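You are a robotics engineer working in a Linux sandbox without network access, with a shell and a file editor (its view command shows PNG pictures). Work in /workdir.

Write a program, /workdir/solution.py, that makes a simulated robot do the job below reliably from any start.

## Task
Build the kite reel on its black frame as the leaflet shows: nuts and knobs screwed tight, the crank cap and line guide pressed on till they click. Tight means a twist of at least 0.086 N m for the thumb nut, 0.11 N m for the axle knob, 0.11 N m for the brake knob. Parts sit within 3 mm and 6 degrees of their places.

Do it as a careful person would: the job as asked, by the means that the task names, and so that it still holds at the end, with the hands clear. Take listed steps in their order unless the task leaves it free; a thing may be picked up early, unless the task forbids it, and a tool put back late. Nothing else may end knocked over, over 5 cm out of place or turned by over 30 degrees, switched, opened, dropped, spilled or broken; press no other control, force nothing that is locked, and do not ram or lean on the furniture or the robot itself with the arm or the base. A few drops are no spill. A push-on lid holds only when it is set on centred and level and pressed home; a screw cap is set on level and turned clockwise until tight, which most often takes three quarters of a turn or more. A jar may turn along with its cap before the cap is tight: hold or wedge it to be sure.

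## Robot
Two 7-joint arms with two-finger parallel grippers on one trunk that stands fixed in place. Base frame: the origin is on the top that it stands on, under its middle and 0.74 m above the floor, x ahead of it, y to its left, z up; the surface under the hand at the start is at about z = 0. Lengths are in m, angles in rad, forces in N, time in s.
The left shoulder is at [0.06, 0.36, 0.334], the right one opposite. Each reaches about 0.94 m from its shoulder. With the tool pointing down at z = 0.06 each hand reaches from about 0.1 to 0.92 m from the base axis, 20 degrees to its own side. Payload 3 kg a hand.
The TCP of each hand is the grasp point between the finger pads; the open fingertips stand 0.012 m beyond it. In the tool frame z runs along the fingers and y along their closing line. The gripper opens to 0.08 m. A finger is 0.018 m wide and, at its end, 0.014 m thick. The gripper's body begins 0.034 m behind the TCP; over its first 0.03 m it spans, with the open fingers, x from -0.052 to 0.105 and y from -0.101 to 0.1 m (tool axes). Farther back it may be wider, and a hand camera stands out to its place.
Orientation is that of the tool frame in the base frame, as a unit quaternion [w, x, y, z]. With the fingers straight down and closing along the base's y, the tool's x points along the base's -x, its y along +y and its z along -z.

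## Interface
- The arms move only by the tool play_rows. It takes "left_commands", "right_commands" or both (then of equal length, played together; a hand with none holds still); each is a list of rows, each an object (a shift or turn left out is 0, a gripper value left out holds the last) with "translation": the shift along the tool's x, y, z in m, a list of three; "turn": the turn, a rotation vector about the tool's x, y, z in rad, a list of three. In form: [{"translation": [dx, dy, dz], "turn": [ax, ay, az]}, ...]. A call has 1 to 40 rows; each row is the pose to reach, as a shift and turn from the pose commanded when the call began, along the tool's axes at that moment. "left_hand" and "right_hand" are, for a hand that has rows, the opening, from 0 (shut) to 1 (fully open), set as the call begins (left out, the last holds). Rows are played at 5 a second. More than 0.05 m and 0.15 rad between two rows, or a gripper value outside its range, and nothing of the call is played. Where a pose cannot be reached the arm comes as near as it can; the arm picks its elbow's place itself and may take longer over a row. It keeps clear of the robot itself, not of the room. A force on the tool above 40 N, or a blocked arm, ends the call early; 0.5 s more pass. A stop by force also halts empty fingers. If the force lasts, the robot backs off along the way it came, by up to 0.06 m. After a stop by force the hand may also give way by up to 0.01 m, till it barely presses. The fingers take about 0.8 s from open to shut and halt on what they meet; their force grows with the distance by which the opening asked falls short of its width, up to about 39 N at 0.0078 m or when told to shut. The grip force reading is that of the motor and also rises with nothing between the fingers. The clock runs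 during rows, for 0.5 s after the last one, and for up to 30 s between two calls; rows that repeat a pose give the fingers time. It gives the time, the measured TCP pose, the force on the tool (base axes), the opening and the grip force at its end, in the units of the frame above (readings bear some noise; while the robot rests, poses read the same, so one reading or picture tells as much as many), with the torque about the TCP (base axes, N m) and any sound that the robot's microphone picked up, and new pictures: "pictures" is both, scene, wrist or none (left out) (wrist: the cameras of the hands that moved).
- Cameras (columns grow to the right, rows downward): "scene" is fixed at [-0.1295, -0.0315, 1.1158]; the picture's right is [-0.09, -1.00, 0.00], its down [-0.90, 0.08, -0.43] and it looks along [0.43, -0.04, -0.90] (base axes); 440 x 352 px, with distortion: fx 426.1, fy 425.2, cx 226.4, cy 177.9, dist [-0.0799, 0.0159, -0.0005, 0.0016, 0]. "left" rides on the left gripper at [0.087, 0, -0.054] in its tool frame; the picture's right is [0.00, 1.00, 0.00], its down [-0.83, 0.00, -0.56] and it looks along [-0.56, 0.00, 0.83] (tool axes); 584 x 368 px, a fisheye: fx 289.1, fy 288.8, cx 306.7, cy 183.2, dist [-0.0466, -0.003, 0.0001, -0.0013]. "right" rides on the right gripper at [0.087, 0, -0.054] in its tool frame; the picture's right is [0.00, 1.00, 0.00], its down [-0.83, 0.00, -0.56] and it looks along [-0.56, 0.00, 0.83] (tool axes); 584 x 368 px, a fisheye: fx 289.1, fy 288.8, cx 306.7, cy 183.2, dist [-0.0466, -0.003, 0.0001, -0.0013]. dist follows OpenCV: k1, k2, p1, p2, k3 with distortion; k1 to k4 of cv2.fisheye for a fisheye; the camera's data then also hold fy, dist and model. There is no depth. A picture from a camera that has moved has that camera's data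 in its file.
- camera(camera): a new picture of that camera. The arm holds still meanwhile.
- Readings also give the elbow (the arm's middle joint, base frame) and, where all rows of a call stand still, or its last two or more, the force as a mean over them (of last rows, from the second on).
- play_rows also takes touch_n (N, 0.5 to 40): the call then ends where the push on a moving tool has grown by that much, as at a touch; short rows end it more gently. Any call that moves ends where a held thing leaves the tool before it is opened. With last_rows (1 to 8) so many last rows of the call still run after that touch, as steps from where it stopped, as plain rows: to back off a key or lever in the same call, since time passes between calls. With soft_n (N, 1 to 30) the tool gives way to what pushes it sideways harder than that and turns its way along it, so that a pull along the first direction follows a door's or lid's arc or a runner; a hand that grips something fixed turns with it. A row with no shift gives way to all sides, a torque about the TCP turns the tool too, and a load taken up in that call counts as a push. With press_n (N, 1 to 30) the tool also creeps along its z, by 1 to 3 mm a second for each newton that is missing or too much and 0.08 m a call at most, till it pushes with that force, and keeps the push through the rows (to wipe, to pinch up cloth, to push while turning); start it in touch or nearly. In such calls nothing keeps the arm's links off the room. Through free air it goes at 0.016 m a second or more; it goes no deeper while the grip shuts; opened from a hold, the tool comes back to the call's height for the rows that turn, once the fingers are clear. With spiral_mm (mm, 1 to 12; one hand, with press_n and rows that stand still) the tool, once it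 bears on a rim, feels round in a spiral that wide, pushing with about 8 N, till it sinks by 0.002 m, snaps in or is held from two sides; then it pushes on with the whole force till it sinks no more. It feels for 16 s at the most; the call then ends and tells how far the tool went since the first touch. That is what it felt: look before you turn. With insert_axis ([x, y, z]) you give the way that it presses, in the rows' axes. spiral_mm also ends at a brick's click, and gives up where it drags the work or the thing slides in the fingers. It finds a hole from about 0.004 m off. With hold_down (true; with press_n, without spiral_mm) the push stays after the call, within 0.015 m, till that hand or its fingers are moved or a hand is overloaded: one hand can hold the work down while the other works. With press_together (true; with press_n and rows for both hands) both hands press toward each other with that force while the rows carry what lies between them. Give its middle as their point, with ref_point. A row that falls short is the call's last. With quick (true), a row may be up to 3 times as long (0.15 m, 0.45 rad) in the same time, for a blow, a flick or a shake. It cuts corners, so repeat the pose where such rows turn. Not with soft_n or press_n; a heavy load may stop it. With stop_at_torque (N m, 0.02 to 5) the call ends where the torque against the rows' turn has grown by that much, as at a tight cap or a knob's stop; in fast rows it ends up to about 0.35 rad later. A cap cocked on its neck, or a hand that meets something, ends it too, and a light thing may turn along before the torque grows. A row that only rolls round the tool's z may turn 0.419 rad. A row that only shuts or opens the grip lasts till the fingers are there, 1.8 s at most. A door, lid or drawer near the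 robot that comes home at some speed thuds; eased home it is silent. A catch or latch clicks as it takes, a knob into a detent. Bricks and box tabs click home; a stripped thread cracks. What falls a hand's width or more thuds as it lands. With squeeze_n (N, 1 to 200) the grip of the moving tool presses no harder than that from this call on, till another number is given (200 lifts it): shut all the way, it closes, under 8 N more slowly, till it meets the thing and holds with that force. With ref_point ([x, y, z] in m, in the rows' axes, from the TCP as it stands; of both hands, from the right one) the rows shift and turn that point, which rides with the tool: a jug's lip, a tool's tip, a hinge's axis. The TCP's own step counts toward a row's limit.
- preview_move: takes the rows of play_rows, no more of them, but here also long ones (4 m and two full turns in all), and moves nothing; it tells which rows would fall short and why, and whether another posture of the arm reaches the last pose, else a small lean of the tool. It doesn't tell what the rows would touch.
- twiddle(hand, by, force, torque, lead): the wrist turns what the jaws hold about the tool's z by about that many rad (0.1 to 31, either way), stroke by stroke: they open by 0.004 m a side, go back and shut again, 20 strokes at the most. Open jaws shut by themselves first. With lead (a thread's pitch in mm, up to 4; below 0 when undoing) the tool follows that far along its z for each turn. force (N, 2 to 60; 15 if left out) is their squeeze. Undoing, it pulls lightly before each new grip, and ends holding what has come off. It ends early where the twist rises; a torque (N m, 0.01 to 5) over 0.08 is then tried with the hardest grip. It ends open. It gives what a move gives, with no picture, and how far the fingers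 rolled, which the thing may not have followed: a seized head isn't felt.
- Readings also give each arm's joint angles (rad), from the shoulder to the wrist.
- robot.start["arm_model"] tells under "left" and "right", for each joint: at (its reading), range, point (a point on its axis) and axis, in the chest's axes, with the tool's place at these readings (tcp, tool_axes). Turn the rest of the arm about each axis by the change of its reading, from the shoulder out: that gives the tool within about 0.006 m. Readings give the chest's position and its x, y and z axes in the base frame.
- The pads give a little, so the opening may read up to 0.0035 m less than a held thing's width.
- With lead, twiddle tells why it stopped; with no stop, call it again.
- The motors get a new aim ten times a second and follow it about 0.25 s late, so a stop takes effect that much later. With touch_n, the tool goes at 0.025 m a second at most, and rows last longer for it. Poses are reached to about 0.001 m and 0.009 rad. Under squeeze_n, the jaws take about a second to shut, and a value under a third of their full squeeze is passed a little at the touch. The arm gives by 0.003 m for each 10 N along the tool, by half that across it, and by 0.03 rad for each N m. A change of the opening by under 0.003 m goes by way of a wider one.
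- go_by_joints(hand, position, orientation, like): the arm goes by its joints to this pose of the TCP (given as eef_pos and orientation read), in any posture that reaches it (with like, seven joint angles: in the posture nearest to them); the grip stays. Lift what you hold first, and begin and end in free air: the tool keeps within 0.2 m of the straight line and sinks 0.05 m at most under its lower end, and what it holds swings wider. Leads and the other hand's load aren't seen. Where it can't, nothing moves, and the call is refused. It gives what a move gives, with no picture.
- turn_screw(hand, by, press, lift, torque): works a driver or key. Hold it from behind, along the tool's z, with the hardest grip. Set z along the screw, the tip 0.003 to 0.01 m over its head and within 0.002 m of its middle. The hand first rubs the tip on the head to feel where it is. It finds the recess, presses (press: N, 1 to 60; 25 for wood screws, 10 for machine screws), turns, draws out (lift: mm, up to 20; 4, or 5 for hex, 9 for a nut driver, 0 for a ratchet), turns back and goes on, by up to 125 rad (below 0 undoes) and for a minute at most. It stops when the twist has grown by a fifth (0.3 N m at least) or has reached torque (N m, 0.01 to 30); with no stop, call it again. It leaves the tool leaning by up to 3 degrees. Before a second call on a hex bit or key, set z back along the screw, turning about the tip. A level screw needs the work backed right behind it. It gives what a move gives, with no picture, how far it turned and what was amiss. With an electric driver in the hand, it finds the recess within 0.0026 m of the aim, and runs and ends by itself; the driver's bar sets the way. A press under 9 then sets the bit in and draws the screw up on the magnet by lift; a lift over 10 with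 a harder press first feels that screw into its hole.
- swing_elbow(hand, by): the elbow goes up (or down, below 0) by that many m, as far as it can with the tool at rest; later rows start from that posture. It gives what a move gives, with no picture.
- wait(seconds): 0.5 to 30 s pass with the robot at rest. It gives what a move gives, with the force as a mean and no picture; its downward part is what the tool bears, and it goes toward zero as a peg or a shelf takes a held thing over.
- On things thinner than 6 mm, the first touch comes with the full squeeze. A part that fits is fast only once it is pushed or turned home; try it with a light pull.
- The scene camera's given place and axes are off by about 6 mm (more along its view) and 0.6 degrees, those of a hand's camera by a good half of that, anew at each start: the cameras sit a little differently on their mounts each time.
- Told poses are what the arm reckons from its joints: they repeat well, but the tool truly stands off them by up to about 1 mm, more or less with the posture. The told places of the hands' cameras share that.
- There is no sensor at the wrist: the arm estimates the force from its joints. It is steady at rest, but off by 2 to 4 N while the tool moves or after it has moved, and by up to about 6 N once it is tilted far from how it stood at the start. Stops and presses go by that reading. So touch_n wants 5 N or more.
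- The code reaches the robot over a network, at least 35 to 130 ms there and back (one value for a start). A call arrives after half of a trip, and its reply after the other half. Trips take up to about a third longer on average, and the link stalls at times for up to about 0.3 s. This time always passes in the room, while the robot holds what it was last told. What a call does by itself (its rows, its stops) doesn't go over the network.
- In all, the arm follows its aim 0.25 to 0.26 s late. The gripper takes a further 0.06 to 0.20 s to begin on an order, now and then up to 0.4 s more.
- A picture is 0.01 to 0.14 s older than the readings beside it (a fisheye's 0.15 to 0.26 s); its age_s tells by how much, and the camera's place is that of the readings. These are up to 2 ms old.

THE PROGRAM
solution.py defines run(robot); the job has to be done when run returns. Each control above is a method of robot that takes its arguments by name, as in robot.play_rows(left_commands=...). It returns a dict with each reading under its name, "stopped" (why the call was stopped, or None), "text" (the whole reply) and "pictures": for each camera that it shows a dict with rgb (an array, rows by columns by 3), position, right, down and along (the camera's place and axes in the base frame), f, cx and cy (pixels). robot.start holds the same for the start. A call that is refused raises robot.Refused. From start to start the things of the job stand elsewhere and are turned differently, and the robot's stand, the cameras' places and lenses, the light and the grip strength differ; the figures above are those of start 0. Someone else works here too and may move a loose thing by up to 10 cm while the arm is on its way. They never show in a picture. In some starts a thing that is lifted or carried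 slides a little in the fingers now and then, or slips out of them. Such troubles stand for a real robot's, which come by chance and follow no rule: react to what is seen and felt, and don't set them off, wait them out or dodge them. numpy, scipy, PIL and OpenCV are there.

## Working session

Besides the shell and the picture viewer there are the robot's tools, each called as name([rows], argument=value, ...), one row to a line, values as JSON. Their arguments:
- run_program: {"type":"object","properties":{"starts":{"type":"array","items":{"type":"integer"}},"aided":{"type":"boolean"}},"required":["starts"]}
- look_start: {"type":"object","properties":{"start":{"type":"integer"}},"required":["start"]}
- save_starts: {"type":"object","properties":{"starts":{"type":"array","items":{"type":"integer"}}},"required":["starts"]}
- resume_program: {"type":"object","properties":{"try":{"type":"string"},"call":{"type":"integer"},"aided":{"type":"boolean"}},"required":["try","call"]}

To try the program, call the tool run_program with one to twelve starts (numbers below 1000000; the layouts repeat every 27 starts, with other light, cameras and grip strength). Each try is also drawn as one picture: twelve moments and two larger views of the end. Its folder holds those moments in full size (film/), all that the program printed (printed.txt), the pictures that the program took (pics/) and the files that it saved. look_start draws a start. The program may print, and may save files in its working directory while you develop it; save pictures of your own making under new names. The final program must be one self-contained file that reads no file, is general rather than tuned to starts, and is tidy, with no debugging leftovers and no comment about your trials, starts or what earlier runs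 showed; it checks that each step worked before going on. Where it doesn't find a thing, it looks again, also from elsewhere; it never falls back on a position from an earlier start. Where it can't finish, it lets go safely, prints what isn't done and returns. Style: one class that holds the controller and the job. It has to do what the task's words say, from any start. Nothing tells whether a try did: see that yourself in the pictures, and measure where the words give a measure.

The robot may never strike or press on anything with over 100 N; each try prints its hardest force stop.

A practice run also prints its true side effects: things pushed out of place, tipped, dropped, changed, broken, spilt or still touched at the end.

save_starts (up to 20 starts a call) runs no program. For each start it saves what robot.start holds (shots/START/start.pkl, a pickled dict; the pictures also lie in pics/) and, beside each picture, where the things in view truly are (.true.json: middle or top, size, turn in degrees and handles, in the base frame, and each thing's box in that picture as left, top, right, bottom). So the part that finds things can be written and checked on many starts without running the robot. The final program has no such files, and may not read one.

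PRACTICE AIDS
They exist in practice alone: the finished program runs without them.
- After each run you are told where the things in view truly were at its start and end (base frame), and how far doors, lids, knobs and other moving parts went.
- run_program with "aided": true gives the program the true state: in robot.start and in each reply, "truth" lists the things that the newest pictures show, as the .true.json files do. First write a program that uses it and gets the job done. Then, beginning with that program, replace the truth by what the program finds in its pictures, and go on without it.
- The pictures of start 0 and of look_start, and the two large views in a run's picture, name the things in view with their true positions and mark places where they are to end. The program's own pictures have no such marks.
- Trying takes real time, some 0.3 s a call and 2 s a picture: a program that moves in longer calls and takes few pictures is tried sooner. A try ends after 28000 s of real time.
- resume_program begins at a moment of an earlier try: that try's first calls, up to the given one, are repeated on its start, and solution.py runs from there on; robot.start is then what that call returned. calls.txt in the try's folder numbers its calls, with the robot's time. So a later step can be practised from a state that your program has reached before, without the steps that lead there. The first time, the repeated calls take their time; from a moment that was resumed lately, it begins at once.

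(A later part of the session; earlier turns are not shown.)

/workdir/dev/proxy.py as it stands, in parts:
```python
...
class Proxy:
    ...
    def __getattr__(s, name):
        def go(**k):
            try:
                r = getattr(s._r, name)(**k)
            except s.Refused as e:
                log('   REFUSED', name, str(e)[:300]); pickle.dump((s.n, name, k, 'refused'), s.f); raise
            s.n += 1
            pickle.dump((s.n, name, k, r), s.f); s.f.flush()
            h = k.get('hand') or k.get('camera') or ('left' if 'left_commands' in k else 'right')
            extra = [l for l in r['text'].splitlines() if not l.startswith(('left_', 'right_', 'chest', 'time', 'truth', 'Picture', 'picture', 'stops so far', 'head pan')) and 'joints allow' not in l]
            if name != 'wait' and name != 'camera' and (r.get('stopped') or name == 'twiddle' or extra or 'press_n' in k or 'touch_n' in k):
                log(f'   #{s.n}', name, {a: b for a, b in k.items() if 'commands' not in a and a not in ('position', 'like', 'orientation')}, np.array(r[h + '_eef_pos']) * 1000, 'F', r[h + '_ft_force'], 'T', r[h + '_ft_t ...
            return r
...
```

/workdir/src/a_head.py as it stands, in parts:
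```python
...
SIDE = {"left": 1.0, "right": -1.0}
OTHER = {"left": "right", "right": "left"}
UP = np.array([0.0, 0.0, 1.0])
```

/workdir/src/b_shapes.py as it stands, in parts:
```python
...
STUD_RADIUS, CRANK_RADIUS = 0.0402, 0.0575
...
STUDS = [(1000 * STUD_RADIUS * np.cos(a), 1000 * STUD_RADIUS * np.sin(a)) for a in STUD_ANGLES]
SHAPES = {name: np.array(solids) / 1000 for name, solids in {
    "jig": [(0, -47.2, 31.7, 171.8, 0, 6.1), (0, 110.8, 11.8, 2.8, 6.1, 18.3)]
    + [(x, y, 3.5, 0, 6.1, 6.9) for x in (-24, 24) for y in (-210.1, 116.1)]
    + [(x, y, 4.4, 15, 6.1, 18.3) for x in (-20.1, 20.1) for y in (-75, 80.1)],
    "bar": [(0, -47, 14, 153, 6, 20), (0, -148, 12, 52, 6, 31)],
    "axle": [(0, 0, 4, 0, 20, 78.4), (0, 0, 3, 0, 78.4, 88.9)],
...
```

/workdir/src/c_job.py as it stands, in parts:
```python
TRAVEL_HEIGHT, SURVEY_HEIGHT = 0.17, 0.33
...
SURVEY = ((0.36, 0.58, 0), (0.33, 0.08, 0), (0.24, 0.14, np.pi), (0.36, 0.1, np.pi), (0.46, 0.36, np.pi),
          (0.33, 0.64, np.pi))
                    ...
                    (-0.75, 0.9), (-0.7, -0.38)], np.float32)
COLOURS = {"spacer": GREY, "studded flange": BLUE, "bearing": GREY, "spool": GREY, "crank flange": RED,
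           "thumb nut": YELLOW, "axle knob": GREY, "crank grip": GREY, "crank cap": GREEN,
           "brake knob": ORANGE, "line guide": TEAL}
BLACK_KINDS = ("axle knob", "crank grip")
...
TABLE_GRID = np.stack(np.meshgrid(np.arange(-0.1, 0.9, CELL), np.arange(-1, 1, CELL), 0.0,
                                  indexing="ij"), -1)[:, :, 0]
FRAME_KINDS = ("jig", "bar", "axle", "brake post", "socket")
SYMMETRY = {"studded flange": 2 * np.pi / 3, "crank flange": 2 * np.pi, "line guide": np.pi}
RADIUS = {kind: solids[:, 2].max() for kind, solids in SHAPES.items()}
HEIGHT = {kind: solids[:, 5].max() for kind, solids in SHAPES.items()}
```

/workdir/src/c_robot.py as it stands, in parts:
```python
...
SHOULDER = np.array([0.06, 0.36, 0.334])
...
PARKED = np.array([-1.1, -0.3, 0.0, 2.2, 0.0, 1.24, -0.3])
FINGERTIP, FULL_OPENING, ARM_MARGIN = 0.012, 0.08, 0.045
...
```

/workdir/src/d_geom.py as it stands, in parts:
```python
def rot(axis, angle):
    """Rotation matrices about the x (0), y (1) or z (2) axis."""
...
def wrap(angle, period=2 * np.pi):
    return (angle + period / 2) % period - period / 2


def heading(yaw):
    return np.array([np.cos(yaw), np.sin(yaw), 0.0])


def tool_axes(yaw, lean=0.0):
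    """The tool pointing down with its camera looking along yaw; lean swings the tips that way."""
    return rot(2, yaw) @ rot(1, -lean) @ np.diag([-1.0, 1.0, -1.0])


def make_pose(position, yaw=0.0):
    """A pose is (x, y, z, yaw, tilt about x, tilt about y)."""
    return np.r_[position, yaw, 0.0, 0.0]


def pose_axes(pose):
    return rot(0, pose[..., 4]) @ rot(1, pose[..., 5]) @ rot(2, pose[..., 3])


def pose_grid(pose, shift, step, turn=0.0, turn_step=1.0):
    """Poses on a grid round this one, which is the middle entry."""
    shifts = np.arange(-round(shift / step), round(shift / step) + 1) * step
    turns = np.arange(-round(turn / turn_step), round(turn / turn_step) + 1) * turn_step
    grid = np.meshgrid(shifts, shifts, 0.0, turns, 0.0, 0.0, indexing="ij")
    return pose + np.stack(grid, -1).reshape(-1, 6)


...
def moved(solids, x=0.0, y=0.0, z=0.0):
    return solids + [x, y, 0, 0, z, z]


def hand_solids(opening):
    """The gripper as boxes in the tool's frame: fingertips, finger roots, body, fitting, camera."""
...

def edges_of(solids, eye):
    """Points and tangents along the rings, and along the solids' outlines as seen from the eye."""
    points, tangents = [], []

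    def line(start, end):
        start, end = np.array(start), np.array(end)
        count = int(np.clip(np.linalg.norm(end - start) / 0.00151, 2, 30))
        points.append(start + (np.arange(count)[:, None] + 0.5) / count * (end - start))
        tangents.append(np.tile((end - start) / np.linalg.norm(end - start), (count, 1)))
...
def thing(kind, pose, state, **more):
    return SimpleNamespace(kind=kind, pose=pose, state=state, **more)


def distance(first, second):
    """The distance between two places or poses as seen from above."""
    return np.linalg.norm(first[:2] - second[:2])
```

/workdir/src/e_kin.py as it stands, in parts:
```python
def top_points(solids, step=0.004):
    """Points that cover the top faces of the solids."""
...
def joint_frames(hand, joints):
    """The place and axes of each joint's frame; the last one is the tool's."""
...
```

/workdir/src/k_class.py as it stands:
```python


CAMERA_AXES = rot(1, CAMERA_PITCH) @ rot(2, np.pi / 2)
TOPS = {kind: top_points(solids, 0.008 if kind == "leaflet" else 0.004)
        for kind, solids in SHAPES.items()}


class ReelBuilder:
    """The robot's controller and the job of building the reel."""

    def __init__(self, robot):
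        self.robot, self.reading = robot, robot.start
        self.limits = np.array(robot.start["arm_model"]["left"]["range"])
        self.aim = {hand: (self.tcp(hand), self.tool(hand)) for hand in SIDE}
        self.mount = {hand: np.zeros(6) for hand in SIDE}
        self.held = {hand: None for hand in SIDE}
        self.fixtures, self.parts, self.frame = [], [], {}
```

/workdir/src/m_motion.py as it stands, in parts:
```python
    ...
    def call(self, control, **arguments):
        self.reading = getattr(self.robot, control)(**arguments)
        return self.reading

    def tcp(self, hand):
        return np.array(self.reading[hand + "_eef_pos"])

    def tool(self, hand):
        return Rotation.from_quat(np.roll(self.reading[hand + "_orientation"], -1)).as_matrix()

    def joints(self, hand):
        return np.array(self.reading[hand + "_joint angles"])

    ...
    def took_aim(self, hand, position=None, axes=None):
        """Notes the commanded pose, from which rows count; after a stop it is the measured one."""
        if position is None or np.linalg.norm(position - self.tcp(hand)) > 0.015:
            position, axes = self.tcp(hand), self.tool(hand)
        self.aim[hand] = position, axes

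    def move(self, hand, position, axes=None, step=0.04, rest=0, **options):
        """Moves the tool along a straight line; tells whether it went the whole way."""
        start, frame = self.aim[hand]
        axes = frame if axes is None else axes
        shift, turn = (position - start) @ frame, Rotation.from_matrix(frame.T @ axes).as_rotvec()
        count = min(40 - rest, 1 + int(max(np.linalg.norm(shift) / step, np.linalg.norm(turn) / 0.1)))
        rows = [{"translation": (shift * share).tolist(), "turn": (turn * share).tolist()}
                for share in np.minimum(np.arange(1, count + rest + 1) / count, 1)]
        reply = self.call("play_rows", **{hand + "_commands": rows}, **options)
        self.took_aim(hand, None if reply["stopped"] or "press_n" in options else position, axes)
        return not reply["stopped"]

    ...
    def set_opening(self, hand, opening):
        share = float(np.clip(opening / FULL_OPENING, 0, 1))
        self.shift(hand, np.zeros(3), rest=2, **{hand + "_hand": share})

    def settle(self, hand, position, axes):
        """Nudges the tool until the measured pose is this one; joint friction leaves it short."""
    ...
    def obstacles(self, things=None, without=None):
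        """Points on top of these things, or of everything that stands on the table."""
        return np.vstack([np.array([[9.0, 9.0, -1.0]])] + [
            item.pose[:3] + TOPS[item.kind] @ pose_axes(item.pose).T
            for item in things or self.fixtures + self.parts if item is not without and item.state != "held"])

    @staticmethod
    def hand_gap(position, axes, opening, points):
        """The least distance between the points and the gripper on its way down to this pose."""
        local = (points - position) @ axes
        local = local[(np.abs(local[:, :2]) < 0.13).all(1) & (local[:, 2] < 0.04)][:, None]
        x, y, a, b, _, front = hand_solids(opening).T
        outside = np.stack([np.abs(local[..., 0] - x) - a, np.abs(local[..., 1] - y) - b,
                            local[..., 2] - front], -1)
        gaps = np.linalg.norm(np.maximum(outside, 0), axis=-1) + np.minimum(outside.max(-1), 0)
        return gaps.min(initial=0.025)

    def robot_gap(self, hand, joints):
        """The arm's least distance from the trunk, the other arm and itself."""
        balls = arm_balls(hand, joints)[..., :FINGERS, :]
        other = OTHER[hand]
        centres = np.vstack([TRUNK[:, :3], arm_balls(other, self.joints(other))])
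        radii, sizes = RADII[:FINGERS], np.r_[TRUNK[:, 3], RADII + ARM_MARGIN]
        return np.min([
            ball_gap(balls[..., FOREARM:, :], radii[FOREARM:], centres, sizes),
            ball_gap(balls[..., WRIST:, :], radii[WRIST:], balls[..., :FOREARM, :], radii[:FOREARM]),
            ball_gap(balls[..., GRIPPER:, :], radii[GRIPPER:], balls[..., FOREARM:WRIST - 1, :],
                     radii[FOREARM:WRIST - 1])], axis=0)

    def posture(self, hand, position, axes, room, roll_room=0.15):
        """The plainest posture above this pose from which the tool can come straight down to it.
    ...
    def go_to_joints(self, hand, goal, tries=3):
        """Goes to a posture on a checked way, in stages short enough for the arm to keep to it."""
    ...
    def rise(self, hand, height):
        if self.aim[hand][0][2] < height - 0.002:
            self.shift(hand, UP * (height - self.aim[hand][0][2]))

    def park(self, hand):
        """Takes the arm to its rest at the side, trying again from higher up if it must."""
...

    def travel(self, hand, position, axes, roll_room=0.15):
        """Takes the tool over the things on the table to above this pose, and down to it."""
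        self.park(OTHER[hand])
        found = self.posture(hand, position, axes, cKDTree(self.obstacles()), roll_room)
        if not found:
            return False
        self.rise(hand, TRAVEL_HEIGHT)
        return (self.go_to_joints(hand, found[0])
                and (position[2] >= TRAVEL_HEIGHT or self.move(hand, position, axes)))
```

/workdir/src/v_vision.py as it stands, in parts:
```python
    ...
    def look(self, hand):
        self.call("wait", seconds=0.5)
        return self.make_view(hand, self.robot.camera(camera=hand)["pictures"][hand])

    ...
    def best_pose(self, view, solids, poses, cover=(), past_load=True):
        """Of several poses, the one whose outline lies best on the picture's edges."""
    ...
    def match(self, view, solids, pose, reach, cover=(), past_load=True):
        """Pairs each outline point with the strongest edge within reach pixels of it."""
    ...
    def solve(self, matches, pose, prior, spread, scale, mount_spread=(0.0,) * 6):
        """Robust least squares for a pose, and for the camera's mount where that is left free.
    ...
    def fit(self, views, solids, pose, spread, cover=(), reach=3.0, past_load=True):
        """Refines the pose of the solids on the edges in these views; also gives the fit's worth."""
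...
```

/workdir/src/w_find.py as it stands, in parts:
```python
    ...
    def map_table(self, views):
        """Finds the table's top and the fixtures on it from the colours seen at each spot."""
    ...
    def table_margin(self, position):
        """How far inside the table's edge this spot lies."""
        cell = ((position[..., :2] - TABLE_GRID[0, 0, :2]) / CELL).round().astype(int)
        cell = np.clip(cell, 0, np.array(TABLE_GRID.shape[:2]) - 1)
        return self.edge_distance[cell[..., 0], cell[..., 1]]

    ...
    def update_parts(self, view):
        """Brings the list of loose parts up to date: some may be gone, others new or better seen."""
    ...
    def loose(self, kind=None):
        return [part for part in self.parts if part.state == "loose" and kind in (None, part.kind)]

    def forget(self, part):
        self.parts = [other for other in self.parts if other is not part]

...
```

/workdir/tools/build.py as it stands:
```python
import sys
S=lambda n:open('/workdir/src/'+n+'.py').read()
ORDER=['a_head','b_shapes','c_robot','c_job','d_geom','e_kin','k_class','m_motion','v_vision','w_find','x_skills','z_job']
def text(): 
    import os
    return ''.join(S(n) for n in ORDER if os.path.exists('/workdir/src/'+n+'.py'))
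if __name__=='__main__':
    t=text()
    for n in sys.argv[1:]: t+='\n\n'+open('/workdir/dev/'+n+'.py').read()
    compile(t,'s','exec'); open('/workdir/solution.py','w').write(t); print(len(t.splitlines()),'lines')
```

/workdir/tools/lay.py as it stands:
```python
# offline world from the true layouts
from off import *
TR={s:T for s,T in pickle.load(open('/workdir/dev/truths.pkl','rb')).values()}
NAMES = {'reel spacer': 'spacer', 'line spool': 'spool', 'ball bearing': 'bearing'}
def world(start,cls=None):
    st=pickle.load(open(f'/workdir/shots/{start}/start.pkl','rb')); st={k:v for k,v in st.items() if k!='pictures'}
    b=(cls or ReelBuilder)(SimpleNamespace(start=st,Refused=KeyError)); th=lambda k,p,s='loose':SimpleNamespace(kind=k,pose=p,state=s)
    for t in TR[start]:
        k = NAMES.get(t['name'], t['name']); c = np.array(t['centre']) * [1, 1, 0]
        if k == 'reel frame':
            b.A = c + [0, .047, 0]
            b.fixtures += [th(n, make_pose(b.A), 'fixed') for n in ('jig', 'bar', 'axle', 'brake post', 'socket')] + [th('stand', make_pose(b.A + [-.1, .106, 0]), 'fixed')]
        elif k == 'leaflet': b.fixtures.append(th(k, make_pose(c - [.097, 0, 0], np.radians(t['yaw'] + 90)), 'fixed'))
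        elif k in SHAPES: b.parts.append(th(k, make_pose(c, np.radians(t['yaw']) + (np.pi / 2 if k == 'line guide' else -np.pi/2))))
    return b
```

```bash
cd /workdir; cat >> src/c_job.py <<'E'

# A grip is the part's width there and the fingertips' height over its foot.
GRIPS = {"spacer": (0.022, 0.002), "studded flange": (0.034, 0.013), "bearing": (0.022, 0.003),
         "spool": (0.015, 0.015), "crank flange": (0.034, 0.006), "thumb nut": (0.019, 0.006),
         "axle knob": (0.03, 0.007), "crank grip": (0.02, 0.018), "crank cap": (0.016, 0.003),
         "brake knob": (0.026, 0.007), "line guide": (0.022, 0.013)}
SPOOL_WALL = 0.0515
LARGE = ("studded flange", "spool", "crank flange")
YAWS = np.arange(-12, 12) * np.pi / 12
LEANS = (-0.2, 0.2, -0.35, 0.35, 0.45, -0.5, -0.7, -0.85, -1.0)

# A post is its place beside the axle, whether it turns with the reel, and its shape.
POSTS = {"axle": ((0.0, 0.0), False, SHAPES["axle"]),
         "brake post": ((0.0, -0.0861), False, moved(SHAPES["brake post"], y=0.0861)),
         "socket": ((0.0, 0.0921), False, moved(SHAPES["socket"], y=-0.0921)),
         "studs": ((0.0, 0.0), True, np.vstack([SHAPES["axle"], moved(SHAPES["studded flange"][3:], z=0.03)])),
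         "pin": ((CRANK_RADIUS, 0.0), True, np.array([[0, 0, 0.0034, 0, 0.064, 0.106]])),
         **{f"stud {k + 1}": (np.array(stud) / 1000, True, np.array([[0, 0, 0.0025, 0, 0.064, 0.0732]]))
            for k, stud in enumerate(STUDS)}}

# The leaflet's steps: the part, its post, and the height of its foot when it is let go and when home.
STEPS = [SimpleNamespace(kind=kind, post=post, let_go=let_go, seat=seat) for kind, post, let_go, seat in (
    ("spacer", "axle", 0.045, 0.02), ("studded flange", "axle", 0.032, 0.03),
    ("bearing", "axle", 0.049, 0.046), ("spool", "studs", 0.034, 0.034),
    ("crank flange", "studs", 0.06, 0.06), ("bearing", "axle", 0.073, 0.07),
    ("thumb nut", "stud 1", 0.069, 0.064), ("thumb nut", "stud 2", 0.069, 0.064),
    ("thumb nut", "stud 3", 0.069, 0.064), ("axle knob", "axle", 0.0845, 0.078),
    ("crank grip", "pin", 0.064, 0.064), ("crank cap", "pin", 0.1005, 0.099),
    ("brake knob", "brake post", 0.0725, 0.066), ("line guide", "socket", 0.025, 0.022))]

# A screw has a pitch, a twist to reach, the squeeze that can give it, and the angle of one stroke.
SCREWS = {"thumb nut": (0.0008, 0.086, 18.0, 1.5), "axle knob": (0.001, 0.11, 14.0, 3.6),
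          "brake knob": (0.001, 0.11, 17.0, 3.6)}
THREAD_TURN = 12 * np.pi
E
python3 - <<'E'
# constants that need the helpers go after them
import re
p='/workdir/tools/build.py'; t=open(p).read()
t=t.replace("ORDER=['a_head','b_shapes','c_robot','c_job','d_geom','e_kin','k_class'","ORDER=['a_head','b_shapes','c_robot','d_geom','e_kin','c_job','k_class'").replace("'w_find','x_skills','z_job'","'w_find','x_plan','x_skills','z_job'")
open(p,'w').write(t)
p='/workdir/src/c_job.py'; t=open(p).read(); open(p,'w').write('\n'+t)
p='/workdir/src/k_class.py'; t=open(p).read()
t=t.replace("        self.fixtures, self.parts, self.frame = [], [], {}\n","""        self.fixtures, self.parts = [thing("unseen", np.zeros(6), "fixed")], []
        self.edge_distance = self.frame = self.reel_yaw = None
""")
open(p,'w').write(t)
p='/workdir/src/m_motion.py'; t=open(p).read()
a=t.index("    @staticmethod\n    def hand_gap"); b=t.index("    def robot_gap")
t=t[:a]+'''    @staticmethod
    def hand_gap(position, axes, opening, points):
        """The least distance between the points and the gripper on its way down to this pose."""
        points = points[(np.abs(points[:, :2] - position[:2]) < 0.17).all(1)]
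        if axes[2, 2] > -0.999:
            points = np.vstack([points - depth * UP for depth in (0, 0.01, 0.02, 0.035, 0.05, 0.07, 0.1)])
        local = (points - position) @ axes
        local = local[(np.abs(local[:, :2]) < 0.13).all(1) & (local[:, 2] < 0.04)][:, None]
        x, y, a, b, _, front = hand_solids(opening).T
        outside = np.stack([np.abs(local[..., 0] - x) - a, np.abs(local[..., 1] - y) - b,
                            local[..., 2] - front], -1)
        gaps = np.linalg.norm(np.maximum(outside, 0), axis=-1) + np.minimum(outside.max(-1), 0)
        return gaps.min(initial=0.025)

'''+t[b:]
a=t.index("    def travel(")
t=t[:a]+'''    def travel(self, hand, position, axes, above=0.0, roll_room=0.15):
        """Takes the tool over the things on the table and down to this pose, or to above it."""
        self.park(OTHER[hand])
        found = self.posture(hand, position, axes, cKDTree(self.obstacles()), roll_room)
        if not found:
            return False
        self.rise(hand, TRAVEL_HEIGHT)
        return (self.go_to_joints(hand, found[0])
                and (position[2] >= TRAVEL_HEIGHT or self.move(hand, position + above * UP, axes)))

'''
open(p,'w').write(t)
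p='/workdir/src/d_geom.py'; t=open(p).read()
t=t.replace('''def make_pose(position, yaw=0.0):''','''def tool_yaw(axes):
    return np.arctan2(-axes[0, 1], axes[1, 1])


def make_pose(position, yaw=0.0):''')
t=t.replace('''def edges_of(''','''def hand_depth(axes):
    """How far below the TCP the gripper's lowest corner lies."""
    x, _, a, _, _, front = hand_solids(0.0).T
    return (a * abs(axes[2, 0]) - x * axes[2, 0] - front * axes[2, 2]).max()


def edges_of(''')
open(p,'w').write(t)
E
cat > src/x_plan.py <<'E'

    # ---------------------------------------------------------------- choosing grips and places

    def seat(self, step):
        """The pose of the step's part once it is home."""
        place, on_reel, _ = POSTS[step.post]
        yaw = self.reel_yaw if on_reel or step.kind in LARGE else self.frame[3]
        return make_pose(self.frame[:3] * [1, 1, 0] + rot(2, yaw) @ np.r_[place, step.seat], yaw)

    def grips(self, part, leans, points):
        """The ways of closing the fingers on the part that keep the hand off these points."""
        width, tips = GRIPS[part.kind]
        yaws = {"studded flange": part.pose[3] + np.arange(6) * np.pi / 3,
                "line guide": part.pose[3] + np.array([0.5, 1.5]) * np.pi}.get(part.kind, YAWS)
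        if "flange" in part.kind:
            pins = top_points(SHAPES[part.kind][3:]) @ pose_axes(part.pose).T
            points = np.vstack([points, part.pose[:3] + pins])
        for lean, yaw, side in product(leans, yaws, (-1, 1) if part.kind == "spool" else (0,)):
            axes = tool_axes(yaw, lean)
            reach = side * SPOOL_WALL * axes[:, 1] + (tips + FINGERTIP) * UP
            if lean:
                reach -= 0.007 * np.sin(lean) * heading(yaw)
                reach[2] = max(reach[2] - 0.004, hand_depth(axes) + 0.0015)
                if reach[2] - FINGERTIP * np.cos(lean) > max(HEIGHT[part.kind] - 0.002, 0.006):
                    continue
            for opening in (width + 0.014, width + 0.007):
                gap = self.hand_gap(part.pose[:3] * [1, 1, 0] + reach, axes, opening, points)
                if gap > 0.008 or gap > 0.0025 and opening < width + 0.01:
                    yield SimpleNamespace(
                        axes=axes, reach=reach, opening=opening, gap=gap, lean=lean,
                        offset=-reach @ axes, part_axes=axes.T @ pose_axes(part.pose),
                        cost=3 * abs(lean) + 0.1 * abs(wrap(yaw)) - 100 * min(gap, 0.012) - 30 * opening)
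                    break

    def placing_yaws(self, step, offset, part_axes):
        """The tool's headings at which a part that is held like this can go on its post."""
        yaw = self.seat(step)[3]
        turned = yaw - np.arctan2(*(tool_axes(0.0) @ part_axes)[[1, 0], 0])
        thirds = np.arange(3) * 2 * np.pi / 3
        if step.kind == "spool":
            return (yaw - np.sign(offset[1]) * np.pi / -2 + thirds[:, None] + [0, -0.3, 0.3]).ravel()
        if step.kind == "thumb nut":
            return yaw + np.arctan2(*POSTS[step.post][0][::-1]) + np.array([0, np.pi])
        if step.kind == "line guide":
            return [yaw - np.pi / 2]
        return {"studded flange": turned + thirds, "crank flange": [turned],
                "bearing": self.reel_yaw + np.arange(6) * np.pi / 3}.get(step.kind, YAWS[::2])

    def placing(self, hand, step, offset, part_axes):
        """The cost and the tool's axes of the plainest way to set the part on, or None."""
        room, options = cKDTree(self.obstacles()), []
        others = self.obstacles(self.loose() + self.fixtures[len(FRAME_KINDS):])
        for yaw in self.placing_yaws(step, offset, part_axes):
            axes = tool_axes(yaw)
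            position = np.r_[self.seat(step)[:2], step.let_go] - axes @ offset
            found = self.posture(hand, position, axes, room, self.roll_room(step))
            if found and self.hand_gap(position, axes, 0.04, others) > 0.004:
                options.append((found[1] + 0.1 * abs(wrap(yaw)), axes))
        return min(options, key=lambda option: option[0], default=None)

    @staticmethod
    def roll_room(step):
        return 0.15 + (SCREWS[step.kind][3] / 2 if step.kind in SCREWS else 0.0)

    def plan_grip(self, part, step=None, leans=(0.0,), points=None):
        """The best grip that an arm can reach; with a step, one from which it can also fit the part."""
        points = self.obstacles(without=part) if points is None else points
        room, placings, plans = cKDTree(self.obstacles()), {}, []
        for grip in sorted(self.grips(part, leans, points), key=lambda grip: grip.cost):
            if plans and grip.cost > min(plan.cost for plan in plans):
                break
            for hand in SIDE:
                found = self.posture(hand, part.pose[:3] * [1, 1, 0] + grip.reach, grip.axes, room)
                placing = 0.0, None
                if found and step:
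                    key = hand, grip.offset[1].round(2), tool_yaw(grip.axes) * (part.kind in SYMMETRY)
                    if key not in placings:
                        placings[key] = self.placing(hand, step, grip.offset, grip.part_axes)
                    placing = placings[key]
                if found and placing:
                    plans.append(SimpleNamespace(**{**vars(grip), "cost": grip.cost + found[1] + placing[0]},
                                                 hand=hand, placing=placing[1]))
        return min(plans, key=lambda plan: plan.cost, default=None)

    def free_spots(self, kind):
        """Places on the table with room round them for this part and a hand, the handiest first."""
        spots = TABLE_GRID[::5, ::5].reshape(-1, 3)
        room = cKDTree(self.obstacles(self.fixtures + self.parts + self.whole_reel())[:, :2])
        gaps = np.minimum(room.query(spots[:, :2])[0], self.table_margin(spots) - 0.03) - RADIUS[kind]
        bases = np.hypot(spots[:, 0] - SHOULDER[0], np.abs(spots[:, 1]) - SHOULDER[1])
        usable = (gaps > 0.035) & (bases > 0.22 + RADIUS[kind]) & (spots[:, 0] > 0.17)
        costs = np.linalg.norm(spots - self.frame[:3], axis=1) - 4 * np.minimum(gaps, 0.07)
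        return spots[usable][np.argsort(costs[usable])]

    def whole_reel(self):
        return [thing(step.kind, self.seat(step), "fitted") for step in STEPS]
E
cat > src/x_skills.py <<'E'

    # ---------------------------------------------------------------- measuring from close by

    def two_views(self, hand, position, axes, opening, without=None):
        """From above this pose, looks steeply down at what lies under it, and then from the pose."""
        points = self.obstacles(without=without)
        room, forward = cKDTree(points), heading(tool_yaw(axes))
        for ahead, up in ((0.05, 0.025), (0.05, 0.06), (0.03, 0.08), (0.0, 0.08)):
            outlook = position + ahead * forward + up * UP
            if (self.hand_gap(outlook - 0.02 * UP, axes, opening, points) > 0.006
                    and self.posture(hand, outlook, axes, room)):
                break
        self.reach(hand, position + up * UP, axes)
        self.reach(hand, outlook, axes)
        views = [self.look(hand)]
        self.reach(hand, position + up * UP, axes)
        self.reach(hand, position, axes)
        return views + [self.look(hand)]

    def reach(self, hand, position, axes=None, **options):
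        if not self.move(hand, position, axes, **options):
            raise RuntimeError(f"the {hand} hand was stopped on its way")

    def approach(self, hand, position, axes, above, roll_room=0.15):
        if not self.travel(hand, position, axes, above, roll_room):
            raise RuntimeError(f"the {hand} arm finds no way to its goal")

    def cover(self, pose, without=None):
        """The round solids of the fitted parts, in the frame of this pose."""
        solids = [np.zeros((0, 6))]
        for part in self.parts:
            if part.state == "fitted" and part is not without and part.kind != "line guide":
                own = SHAPES[part.kind]
                places = (part.pose[:3] + own[:, :3] * [1, 1, 0] @ rot(2, part.pose[3]).T - pose[:3]) @ rot(2, pose[3])
                solids.append(np.c_[places[:, :2], own[:, 2:4], own[:, 4:] + places[:, 2:]])
        return [np.vstack(solids)]

    def measure_post(self, views, step):
        """The pose of the step's post in these views; its height is the arm's error there."""
        solids = POSTS[step.post][2].copy()
        solids[:, 4] = np.maximum(solids[:, 4], step.seat * (step.post != "socket"))
        if step.kind == "crank cap":
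            solids[:, 4] = 0.098
        solids = solids[solids[:, 5] >= solids[:, 4]]
        pose = self.seat(step) * [1, 1, 0, 1, 0, 0]
        turn, cover = 0.1 * (step.post == "studs"), self.cover(pose)
        pose = self.best_pose(views[0], solids, pose_grid(pose, 0.004 if turn else 0.006, 0.001, turn, 0.02), cover)[0]
        pose, worth = self.fit(views, solids, pose, [0.003, 0.003, 0.001, turn, 0, 0], cover)
        if worth < 0.3:
            raise RuntimeError(f"the {step.post} is not where it should be")
        if turn:
            self.turned_reel(pose[3])
        return pose

    def turned_reel(self, yaw):
        """Notes the reel's heading, and with it where the parts on it stand."""
        self.reel_yaw = yaw
        for part in self.parts:
            if part.state == "fitted":
                part.pose = self.seat(part.step)

    def measure_reel(self, hand):
        """Finds the axle and the reel's heading from above."""
        self.approach(hand, self.frame[:3] + [0.03, 0, 0.16], tool_axes(0.0), 0.0)
        view, solids = self.look(hand), POSTS["studs"][2]
        pose = make_pose(self.frame[:3] * [1, 1, 0], self.reel_yaw)
        cover, period = self.cover(pose), 2 * np.pi / 3
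        if any(part.kind == "crank flange" and part.state == "fitted" for part in self.parts):
            solids, period = np.vstack([solids[:2], moved(SHAPES["crank flange"][:4], z=0.06)] + [
                moved(POSTS["stud 1"][2], *POSTS[f"stud {k}"][0]) for k in (1, 2, 3)]), 2 * np.pi
        pose = max((self.best_pose(view, solids, pose_grid(pose + [0, 0, 0, turn, 0, 0], 0.002, 0.001, 0.03, 0.015))
                    for turn in np.arange(-period / 2, period / 2, 0.075)), key=lambda found: found[1])[0]
        pose = self.fit([view], solids, pose, [0.002, 0.002, 0.0005, 0.05, 0, 0])[0]
        self.frame[:2] = pose[:2]
        self.turned_reel(pose[3])

    def seen_in_hand(self, view):
        """Where this view shows the held part, in the tool's frame."""
        held = view.held
        tilt_x, tilt_y, yaw = Rotation.from_matrix(view.tool @ held.axes).as_euler("XYZ")
        pose = np.r_[view.tcp + view.tool @ held.offset, yaw, tilt_x, tilt_y]
        solids = SHAPES[held.part.kind]
        poses = pose_grid(pose, 0.004, 0.001)
        pose = self.best_pose(view, solids, poses, past_load=False)[0]
        pose, worth = self.fit([view], solids, pose, [0.003, 0.003, 0, 0, 0, 0], past_load=False)
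        return (pose[:3] - view.tcp) @ view.tool, worth

    def check_grip(self, hand, view=None):
        """Makes sure that the part is still in the fingers and, with a view, that it has not slid."""
        held = self.held[hand]
        if self.width(hand) < held.width - 0.003:
            self.held[hand] = None
            self.forget(held.part)
            raise RuntimeError(f"the {held.part.kind} slipped out of the fingers")
        if view and np.linalg.norm(self.seen_in_hand(view)[0] - held.seen) > 0.0015:
            raise RuntimeError(f"the {held.part.kind} slid in the fingers")

    # ---------------------------------------------------------------- picking up and setting down

    def pick(self, part, plan):
        """Finds the part again from close by, grips it as planned and lifts it."""
        hand, axes, kind = plan.hand, plan.axes, part.kind
        self.set_opening(hand, plan.opening)
        above = max(HEIGHT[kind] + 0.03 - plan.reach[2], 0.025)
        self.approach(hand, part.pose[:3] * [1, 1, 0] + plan.reach, axes, above + 0.06)
        views = self.two_views(hand, part.pose[:3] * [1, 1, 0] + plan.reach + above * UP, axes, plan.opening)
        for view in views:
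            self.update_parts(view)
        near = [other for other in self.loose(kind) if distance(other.pose, part.pose) < 0.012]
        if not near:
            raise RuntimeError(f"the {kind} is no longer where it was")
        planned, part, solids = part.pose, near[0], SHAPES[kind]
        turn = 0.1 * (kind in SYMMETRY)
        pose = part.pose.copy()
        pose[3] = planned[3] + wrap(pose[3] - planned[3], SYMMETRY.get(kind, 1e-9))
        pose = self.best_pose(views[0], solids, pose_grid(pose, 0.004, 0.001, 2 * turn, 0.04))[0]
        pose, worth = self.fit(views, solids, pose, [0.003, 0.003, 0.001, turn, 0, 0])
        if worth < 0.3:
            self.forget(part)
            raise RuntimeError(f"what was taken for the {kind} does not look like it")
        part.pose = pose * [1, 1, 0, 1, 0, 0]
        axes = rot(2, pose[3] - planned[3]) @ axes
        position = pose[:3] + rot(2, pose[3] - planned[3]) @ plan.reach
        if (abs(pose[3] - planned[3]) > 0.3
                or self.hand_gap(position, axes, plan.opening, self.obstacles(without=part)) < 0.0015):
            raise RuntimeError(f"the {kind} needs another grip")
        self.reach(hand, position + above * UP, axes)
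        self.settle(hand, position + above * UP, axes)
        self.move(hand, self.aim[hand][0] - above * UP, step=0.02, touch_n=10)
        if np.linalg.norm(self.tcp(hand) - position) > 0.003:
            raise RuntimeError(f"the fingers did not get down round the {kind}")
        self.shift(hand, np.zeros(3), rest=3, squeeze_n=200, **{hand + "_hand": 0.0})
        if not -0.005 < self.width(hand) - GRIPS[kind][0] < 0.002:
            self.set_opening(hand, plan.opening)
            raise RuntimeError(f"the fingers did not close on the {kind}")
        offset = (pose[:3] - self.tcp(hand)) @ self.tool(hand)
        offset[1] = plan.offset[1]
        part.state = "held"
        held = self.held[hand] = SimpleNamespace(
            part=part, offset=offset, axes=self.tool(hand).T @ pose_axes(pose), width=self.width(hand))
        held.seen = self.seen_in_hand(self.look(hand))[0]
        self.shift(hand, 0.02 * UP, step=0.005)
        self.check_grip(hand)
        self.shift(hand, (TRAVEL_HEIGHT - self.aim[hand][0][2]) * UP, step=0.02)
        self.check_grip(hand)

    def foot(self, hand):
        return (self.tcp(hand) + self.tool(hand) @ self.held[hand].offset)[2]

    def lower(self, hand, height, force=6):
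        """Lowers the held part to that height or until it touches."""
        self.shift(hand, (height - self.foot(hand)) * UP, step=0.003, rest=2, touch_n=force)

    def let_go(self, hand, pose, state):
        part = self.held[hand].part
        self.set_opening(hand, GRIPS[part.kind][0] + 0.008)
        part.pose, part.state, self.held[hand] = pose, state, None

    def put_aside(self, hand):
        """Stands the held part upright on a free spot of the table."""
        held = self.held[hand]
        self.rise(hand, TRAVEL_HEIGHT)
        upright = Rotation.from_matrix(held.axes.T)
        for spot, yaw in product(self.free_spots(held.part.kind)[:40], sorted(YAWS[::2], key=abs)):
            axes = upright.as_matrix()
            axes = rot(2, yaw - tool_yaw(axes)) @ axes
            position = spot - axes @ held.offset
            if (self.hand_gap(position, axes, 0.05, self.obstacles()) > 0.01
                    and self.travel(hand, position, axes, 0.09)):
                self.check_grip(hand)
                self.update_parts(self.look(hand))
                if cKDTree(self.obstacles()[:, :2]).query(spot[:2])[0] > RADIUS[held.part.kind] + 0.025:
                    break
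        else:
            raise RuntimeError(f"there is no room to set the {held.part.kind} down")
        self.reach(hand, position + 0.012 * UP)
        self.lower(hand, -0.004)
        self.check_grip(hand)
        held.part.trust = 0.0
        self.let_go(hand, make_pose(spot, np.arctan2(*(axes @ held.axes)[[1, 0], 0])), "loose")
        self.shift(hand, 0.05 * UP, step=0.01)

    # ---------------------------------------------------------------- fitting a part

    def over_post(self, hand, step, axes, offset):
        """Takes the tool to above the step's post, as if it held the part there, and measures the post."""
        foot = np.r_[self.seat(step)[:2], step.let_go]
        above = POSTS[step.post][2][:, 5].max() + 0.014 - step.let_go
        self.approach(hand, foot - axes @ offset, axes, above + 0.04, self.roll_room(step))
        if self.held[hand]:
            self.check_grip(hand)
        views = self.two_views(hand, foot - axes @ offset + above * UP, axes, self.width(hand))
        if self.held[hand]:
            self.check_grip(hand, views[1])
        return self.measure_post(views, step)

    def slide_on(self, hand, step, post, axes):
        """Lowers the held part onto the post, feeling for the way in where it catches."""
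        held = self.held[hand]
        position = post[:3] + (POSTS[step.post][2][:, 5].max() + 0.004) * UP - axes @ held.offset
        self.reach(hand, position, axes)
        self.settle(hand, position, axes)
        goal = post[2] + step.let_go
        for width in (2, 3, 4):
            self.lower(hand, goal - 0.003)
            self.check_grip(hand)
            if self.foot(hand) < goal + 0.002:
                return
            self.shift(hand, np.zeros(3), rest=1, press_n=10, spiral_mm=width)
            self.shift(hand, 0.001 * UP)
        raise RuntimeError(f"the {step.kind} does not go on the {step.post}")

    def press_home(self, hand, step, post):
        """Presses the held part down, harder each time, until it clicks."""
        heard = self.reading["text"]
        for force in (10, 14, 19, 25, 32):
            if "snap" in heard or "click" in heard:
                return
            self.shift(hand, 0.001 * UP)
            self.lower(hand, post[2] + step.seat - 0.006, force)
            heard = self.reading["text"]
        if "snap" not in heard and "click" not in heard:
            raise RuntimeError(f"the {step.kind} does not click")

    def roll(self, hand, by, sink=0.0, wait=0, **options):
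        """Turns the tool about its own axis, after sinking a little and waiting for some rows."""
        count = 1 + int(abs(by) / 0.4)
        rows = [{"translation": [0.0, 0.0, sink], "turn": [0.0, 0.0, by * share]}
                for share in np.r_[np.zeros(wait), np.arange(1, count + 1) / count]]
        stopped = self.call("play_rows", **{hand + "_commands": rows}, **options)["stopped"]
        position, axes = self.aim[hand]
        self.took_aim(hand, None if stopped else position + sink * axes[:, 2], axes @ rot(2, by))
        if stopped:
            raise RuntimeError(f"the {hand} hand was stopped while turning")

    def screw_tight(self, hand, step, depth):
        """Turns the part between the open fingers, stroke by stroke, until they slip on it.

        The squeeze limits the twist, which is read as the torque that goes when the fingers open.
        """
        pitch, wanted, squeeze, stroke = SCREWS[step.kind]
        width, turned, ahead, tight = GRIPS[step.kind][0], 0.0, 0.0, 0
        while turned < 2 * THREAD_TURN:
            if step.kind == "thumb nut" and turned + stroke > THREAD_TURN - 2:
                stroke = 0.7
            self.roll(hand, -stroke / 2 - ahead)
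            sink = min(depth, pitch * stroke / 2 / np.pi)
            self.roll(hand, stroke, sink, 5, squeeze_n=squeeze, **{hand + "_hand": 0.0})
            turned, ahead, depth = turned + stroke, stroke / 2, depth - sink
            gripped, loaded = self.width(hand), self.reading[hand + "_ft_torque"][2]
            self.set_opening(hand, width + 0.008)
            twist = abs(loaded - self.reading[hand + "_ft_torque"][2])
            if gripped < width - 0.005:
                break
            tight = tight + 1 if twist > wanted + 0.04 else 0
            if tight == 2:
                return
            if turned > THREAD_TURN + 5 and not tight:
                squeeze = min(squeeze + 1, 26.0)
        raise RuntimeError(f"the {step.kind} does not get tight")

    def measure_fitted(self, hand, part):
        """How far a fitted part stands above its seat and how far it leans; also the fit's worth."""
        axes = tool_axes(tool_yaw(self.tool(hand)))
        position = np.r_[self.aim[hand][0][:2], max(part.pose[2] + HEIGHT[part.kind] + 0.03, 0.115)]
        self.reach(hand, position, step=0.01)
        self.set_opening(hand, 0.06)
        views = self.two_views(hand, position, axes, 0.06)
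        solids, cover = SHAPES[part.kind], self.cover(part.pose, part)
        pose = self.best_pose(views[0], solids, pose_grid(part.pose, 0.003, 0.001), cover)[0]
        pose, worth = self.fit(views, solids, pose, [0.003, 0.003, 0.003, 0, 0, 0], cover)
        return pose[2] - part.pose[2], worth
E
cat > src/z_job.py <<'E'

    # ---------------------------------------------------------------- the job

    def survey(self, shift=0.0):
        """Views of the whole table, taken by each hand on its own side."""
        views = []
        for hand, (x, y, yaw) in product(SIDE, SURVEY):
            position = np.array([x - shift, (y + shift) * SIDE[hand], SURVEY_HEIGHT])
            if self.travel(hand, position, tool_axes(yaw + 10 * shift)):
                views.append(self.look(hand))
        return views

    def calibrate(self, hand):
        """Finds how the camera really sits on the hand, from views of the frame from all sides."""
        solids = np.vstack([SHAPES[kind] for kind in FRAME_KINDS if kind != "bar"])
        cover, matches, side = [SHAPES["bar"]], [], SIDE[hand]
        for x, z, yaw, lean in ((0.0, 0.19, 0.0, 0.0), (0.02, 0.125, 0.0, 0.0), (0.01, 0.14, 0.0, -0.4),
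                                (0.0, 0.125, -side, 0.0), (0.0, 0.125, side, 0.0), (0.0, 0.15, 2 * side, 0.0)):
            if self.travel(hand, self.frame[:3] + [x, 0, z], tool_axes(yaw * np.pi / 2, lean)):
                view = self.look(hand)
                pose = self.best_pose(view, solids, pose_grid(self.frame, 0.014, 0.001), cover)[0]
                pose, worth = self.fit([view], solids, pose, [0.01, 0.01, 0.004, 0.03, 0.01, 0.01], cover, 4.0)
                if worth > 0.35:
                    matches.append(self.match(view, solids, pose, 1.5, cover))
        if len(matches) < 3:
            raise RuntimeError(f"the {hand} camera does not see enough of the frame")
        pose, spread = self.frame, [0.02, 0.02, 0.0005, 0.05, 0.002, 0.002]
        for scale in (8.0, 3.0, 1.0, 0.6, 0.6, 0.6):
            if scale < 1:
                matches = [self.match(match.view, solids, pose, 1.5, cover) for match in matches]
            pose, self.mount[hand], _ = self.solve(matches, pose, self.frame, spread, scale,
                                                   [0.005] * 3 + [0.01] * 3)
        self.frame[[0, 1, 3]] = pose[[0, 1, 3]]

    def get_ready(self):
        """Finds the frame and the parts, and calibrates both cameras."""
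        for hand in SIDE:
            self.rise(hand, SURVEY_HEIGHT)
        for hand in sorted(SIDE, key=lambda hand: -SIDE[hand] * self.tcp(hand)[1]):
            self.park(hand)
        views = self.survey()
        self.map_table(views)
        self.frame = self.fixtures[0].pose
        for hand in reversed(SIDE):
            self.calibrate(hand)
        self.reel_yaw = self.frame[3] + np.pi
        for view in views:
            self.update_parts(view)

    def search(self, kind):
        """Looks for a missing part: first closely at those that resemble it, then all over the table."""
        for part in [part for part in self.loose() if COLOURS[part.kind] == COLOURS[kind]
                     and part.kind not in LARGE and part.trust < 2]:
            for hand, yaw in product(sorted(SIDE, key=lambda hand: -SIDE[hand] * part.pose[1]), YAWS[::3]):
                if self.travel(hand, part.pose[:3] + 0.14 * UP - 0.03 * heading(yaw), tool_axes(yaw)):
                    self.update_parts(self.look(hand))
                    break
            if self.loose(kind):
                return
        for shift in (0.0, 0.06, -0.06):
            for view in self.survey(shift):
                self.update_parts(view)
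            if self.loose(kind):
                return
        raise LookupError(f"no {kind} is to be found")

    def move_aside(self, part):
        """Moves a part to a free spot; tells whether any grip on it could be reached."""
        plan = self.plan_grip(part) or self.plan_grip(part, leans=LEANS)
        if plan:
            self.pick(part, plan)
            self.put_aside(plan.hand)
        return bool(plan)

    def choose(self, step):
        """A part for the step and its grip; a part that cannot be gripped where it is gets moved."""
        for _ in range(4):
            if not self.loose(step.kind):
                self.search(step.kind)
            parts = self.loose(step.kind)
            options = [(plan, part) for part in parts if (plan := self.plan_grip(part, step))]
            if options:
                return min(options, key=lambda option: option[0].cost)
            neighbours = [other for other in self.loose() if any(
                0 < distance(other.pose, part.pose) < RADIUS[other.kind] + 0.09 for part in parts)]
            if not any(self.move_aside(part) for part in parts + neighbours):
                break
        raise RuntimeError(f"no hand can grip the {step.kind}")

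    def fit_part(self, step):
        """One try at a step of the leaflet."""
        plan, part = self.choose(step)
        hand, axes = plan.hand, plan.placing
        if POSTS[step.post][1]:
            self.measure_reel(hand)
        if step.kind in LARGE:
            post = self.over_post(hand, step, axes, plan.offset)
        self.pick(part, plan)
        held = self.held[hand]
        yaws = self.placing_yaws(step, held.offset, held.axes)
        axes = tool_axes(min(yaws, key=lambda yaw: abs(wrap(yaw - tool_yaw(axes)))))
        if step.kind in LARGE:
            self.approach(hand, post[:3] + step.let_go * UP - axes @ held.offset, axes, 0.105 - step.let_go)
            self.check_grip(hand, self.look(hand))
        else:
            post = self.over_post(hand, step, axes, held.offset)
        self.slide_on(hand, step, post, axes)
        if step.kind in ("crank cap", "line guide"):
            self.press_home(hand, step, post)
        depth = self.foot(hand) - post[2] - step.seat
        self.reach(hand, self.tcp(hand) + 0.0003 * UP, axes)
        part = held.part
        part.step = step
        self.let_go(hand, self.seat(step), "fitted")
        if step.kind in SCREWS:
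            self.screw_tight(hand, step, depth)
        self.measure_fitted(hand, part)

    def recover(self):
        """After a setback: lifts the hands clear, and sets down what they hold."""
        for hand in SIDE:
            if self.held[hand]:
                self.shift(hand, 0.04 * UP, step=0.005)
                self.check_grip(hand)
                self.put_aside(hand)
            self.rise(hand, TRAVEL_HEIGHT)

    def persist(self, action, *arguments):
        """Tries an action again and again while it meets setbacks."""
        for attempt in range(12):
            try:
                if attempt:
                    self.recover()
                return action(*arguments)
            except RuntimeError as setback:
                print(f"Trying again: {setback}.")
        raise LookupError("too many setbacks")

    def make_room(self):
        """Moves the parts away that the growing reel would put out of a hand's reach."""
        points = self.obstacles(self.fixtures + self.whole_reel())
        for part in self.loose():
            if (part.kind not in LARGE + ("spacer",) and distance(part.pose, self.frame) < 0.2
                    and not self.plan_grip(part, points=points) and self.move_aside(part)):
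                return self.make_room()

    def build(self):
        self.get_ready()
        self.persist(self.make_room)
        for step in STEPS:
            self.persist(self.fit_part, step)
        for hand in SIDE:
            self.park(hand)
E
cd tools; cat > plantest.py <<'E'
from lay import *
import time
def prep(s):
    b=world(s); b.frame=b.fixtures[0].pose; b.reel_yaw=np.pi
    b.fixtures.sort(key=lambda f:(FRAME_KINDS+('stand','leaflet')).index(f.kind))
    y=TABLE_GRID[...,1]-b.A[1]; x=TABLE_GRID[...,0]
    b.edge_distance=np.maximum(0,np.min([y+.65,.65-y,x+.08,b.A[0]+.42-x],0))
    for h in SIDE:
        P,R=joint_frames(h,PARKED)[6]; b.reading=dict(b.reading,**{h+'_joint angles':PARKED.tolist()})
    return b
if __name__=='__main__':
  for s in map(int,sys.argv[1:]):
    b=prep(s); t0=time.time(); out=[]
    pts=b.obstacles(b.fixtures+b.whole_reel())
    pre=[p.kind for p in b.loose() if p.kind not in LARGE+('spacer',) and distance(p.pose,b.frame)<.2 and not b.plan_grip(p,points=pts)]
    for st in STEPS:
        P=b.loose(st.kind); f=thing(st.kind,b.seat(st),'fitted',step=st)
        if P:
            o=[(pl,p) for p in P if (pl:=b.plan_grip(p,st))]
            if o:
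                pl,p=min(o,key=lambda e:e[0].cost)
                if pl.cost>0 or pl.gap<.005: out.append(f'{st.kind}:{pl.hand[0]} c{pl.cost:.1f} g{pl.gap*1000:.0f}')
            else:
                p=P[0]; pl=b.plan_grip(p) or b.plan_grip(p,leans=LEANS)
                out.append(f'{st.kind.upper()} {p.pose[:2].round(2)} '+(f'aside {pl.hand[0]} lean {pl.lean} c{pl.cost:.1f}' if pl else 'NONE'))
            b.forget(p)
        b.parts.append(f)
    print(s,'pre',pre,out,round(time.time()-t0),flush=True)
E
(python3 plantest.py 0 1 2 3 4 5 6 7 8 9 10 11 12 13 > /tmp/p1.txt 2>&1 &) ; timeout 570 python3 plantest.py 14 15 16 17 18 19 20 21 22 23 24 25 26 > /tmp/p2.txt 2>&1; cat /tmp/p1.txt /tmp/p2.txt
```

```text
Traceback (most recent call last):
  File "/workdir/tools/plantest.py", line 13, in <module>
    b=prep(s); t0=time.time(); out=[]
  File "/workdir/tools/plantest.py", line 5, in prep
    b.fixtures.sort(key=lambda f:(FRAME_KINDS+('stand','leaflet')).index(f.kind))
    ~~~~~~~~~~~~~~~^^^^^^^^^^^^^^^^^^^^^^^^^^^^^^^^^^^^^^^^^^^^^^^^^^^^^^^^^^^^^^
  File "/workdir/tools/plantest.py", line 5, in <lambda>
    b.fixtures.sort(key=lambda f:(FRAME_KINDS+('stand','leaflet')).index(f.kind))
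                                 ~~~~~~~~~~~~~~~~~~~~~~~~~~~~~~~~~~~~~~~^^^^^^^^
ValueError: tuple.index(x): x not in tuple
Traceback (most recent call last):
  File "/workdir/tools/plantest.py", line 13, in <module>
    b=prep(s); t0=time.time(); out=[]
  File "/workdir/tools/plantest.py", line 5, in prep
    b.fixtures.sort(key=lambda f:(FRAME_KINDS+('stand','leaflet')).index(f.kind))
    ~~~~~~~~~~~~~~~^^^^^^^^^^^^^^^^^^^^^^^^^^^^^^^^^^^^^^^^^^^^^^^^^^^^^^^^^^^^^^
  File "/workdir/tools/plantest.py", line 5, in <lambda>
    b.fixtures.sort(key=lambda f:(FRAME_KINDS+('stand','leaflet')).index(f.kind))
                                 ~~~~~~~~~~~~~~~~~~~~~~~~~~~~~~~~~~~~~~~^^^^^^^^
ValueError: tuple.index(x): x not in tuple
```

```bash
cd /workdir/tools; sed -i "s/b=world(s); b.frame=b.fixtures\[0\].pose; b.reel_yaw=np.pi/b=world(s); b.fixtures.pop(0); b.frame=make_pose(b.A); b.reel_yaw=np.pi/" plantest.py
(python3 plantest.py 0 1 2 3 4 5 6 7 8 9 10 11 12 13 > /tmp/p1.txt 2>&1 &) ; timeout 570 python3 plantest.py 14 15 16 17 18 19 20 21 22 23 24 25 26 > /tmp/p2.txt 2>&1; sleep 20; cat /tmp/p1.txt /tmp/p2.txt
```

```text
Still running in the background as job /tmp/bash_jobs.1000/2e46929dc961 (pid 4777).
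```

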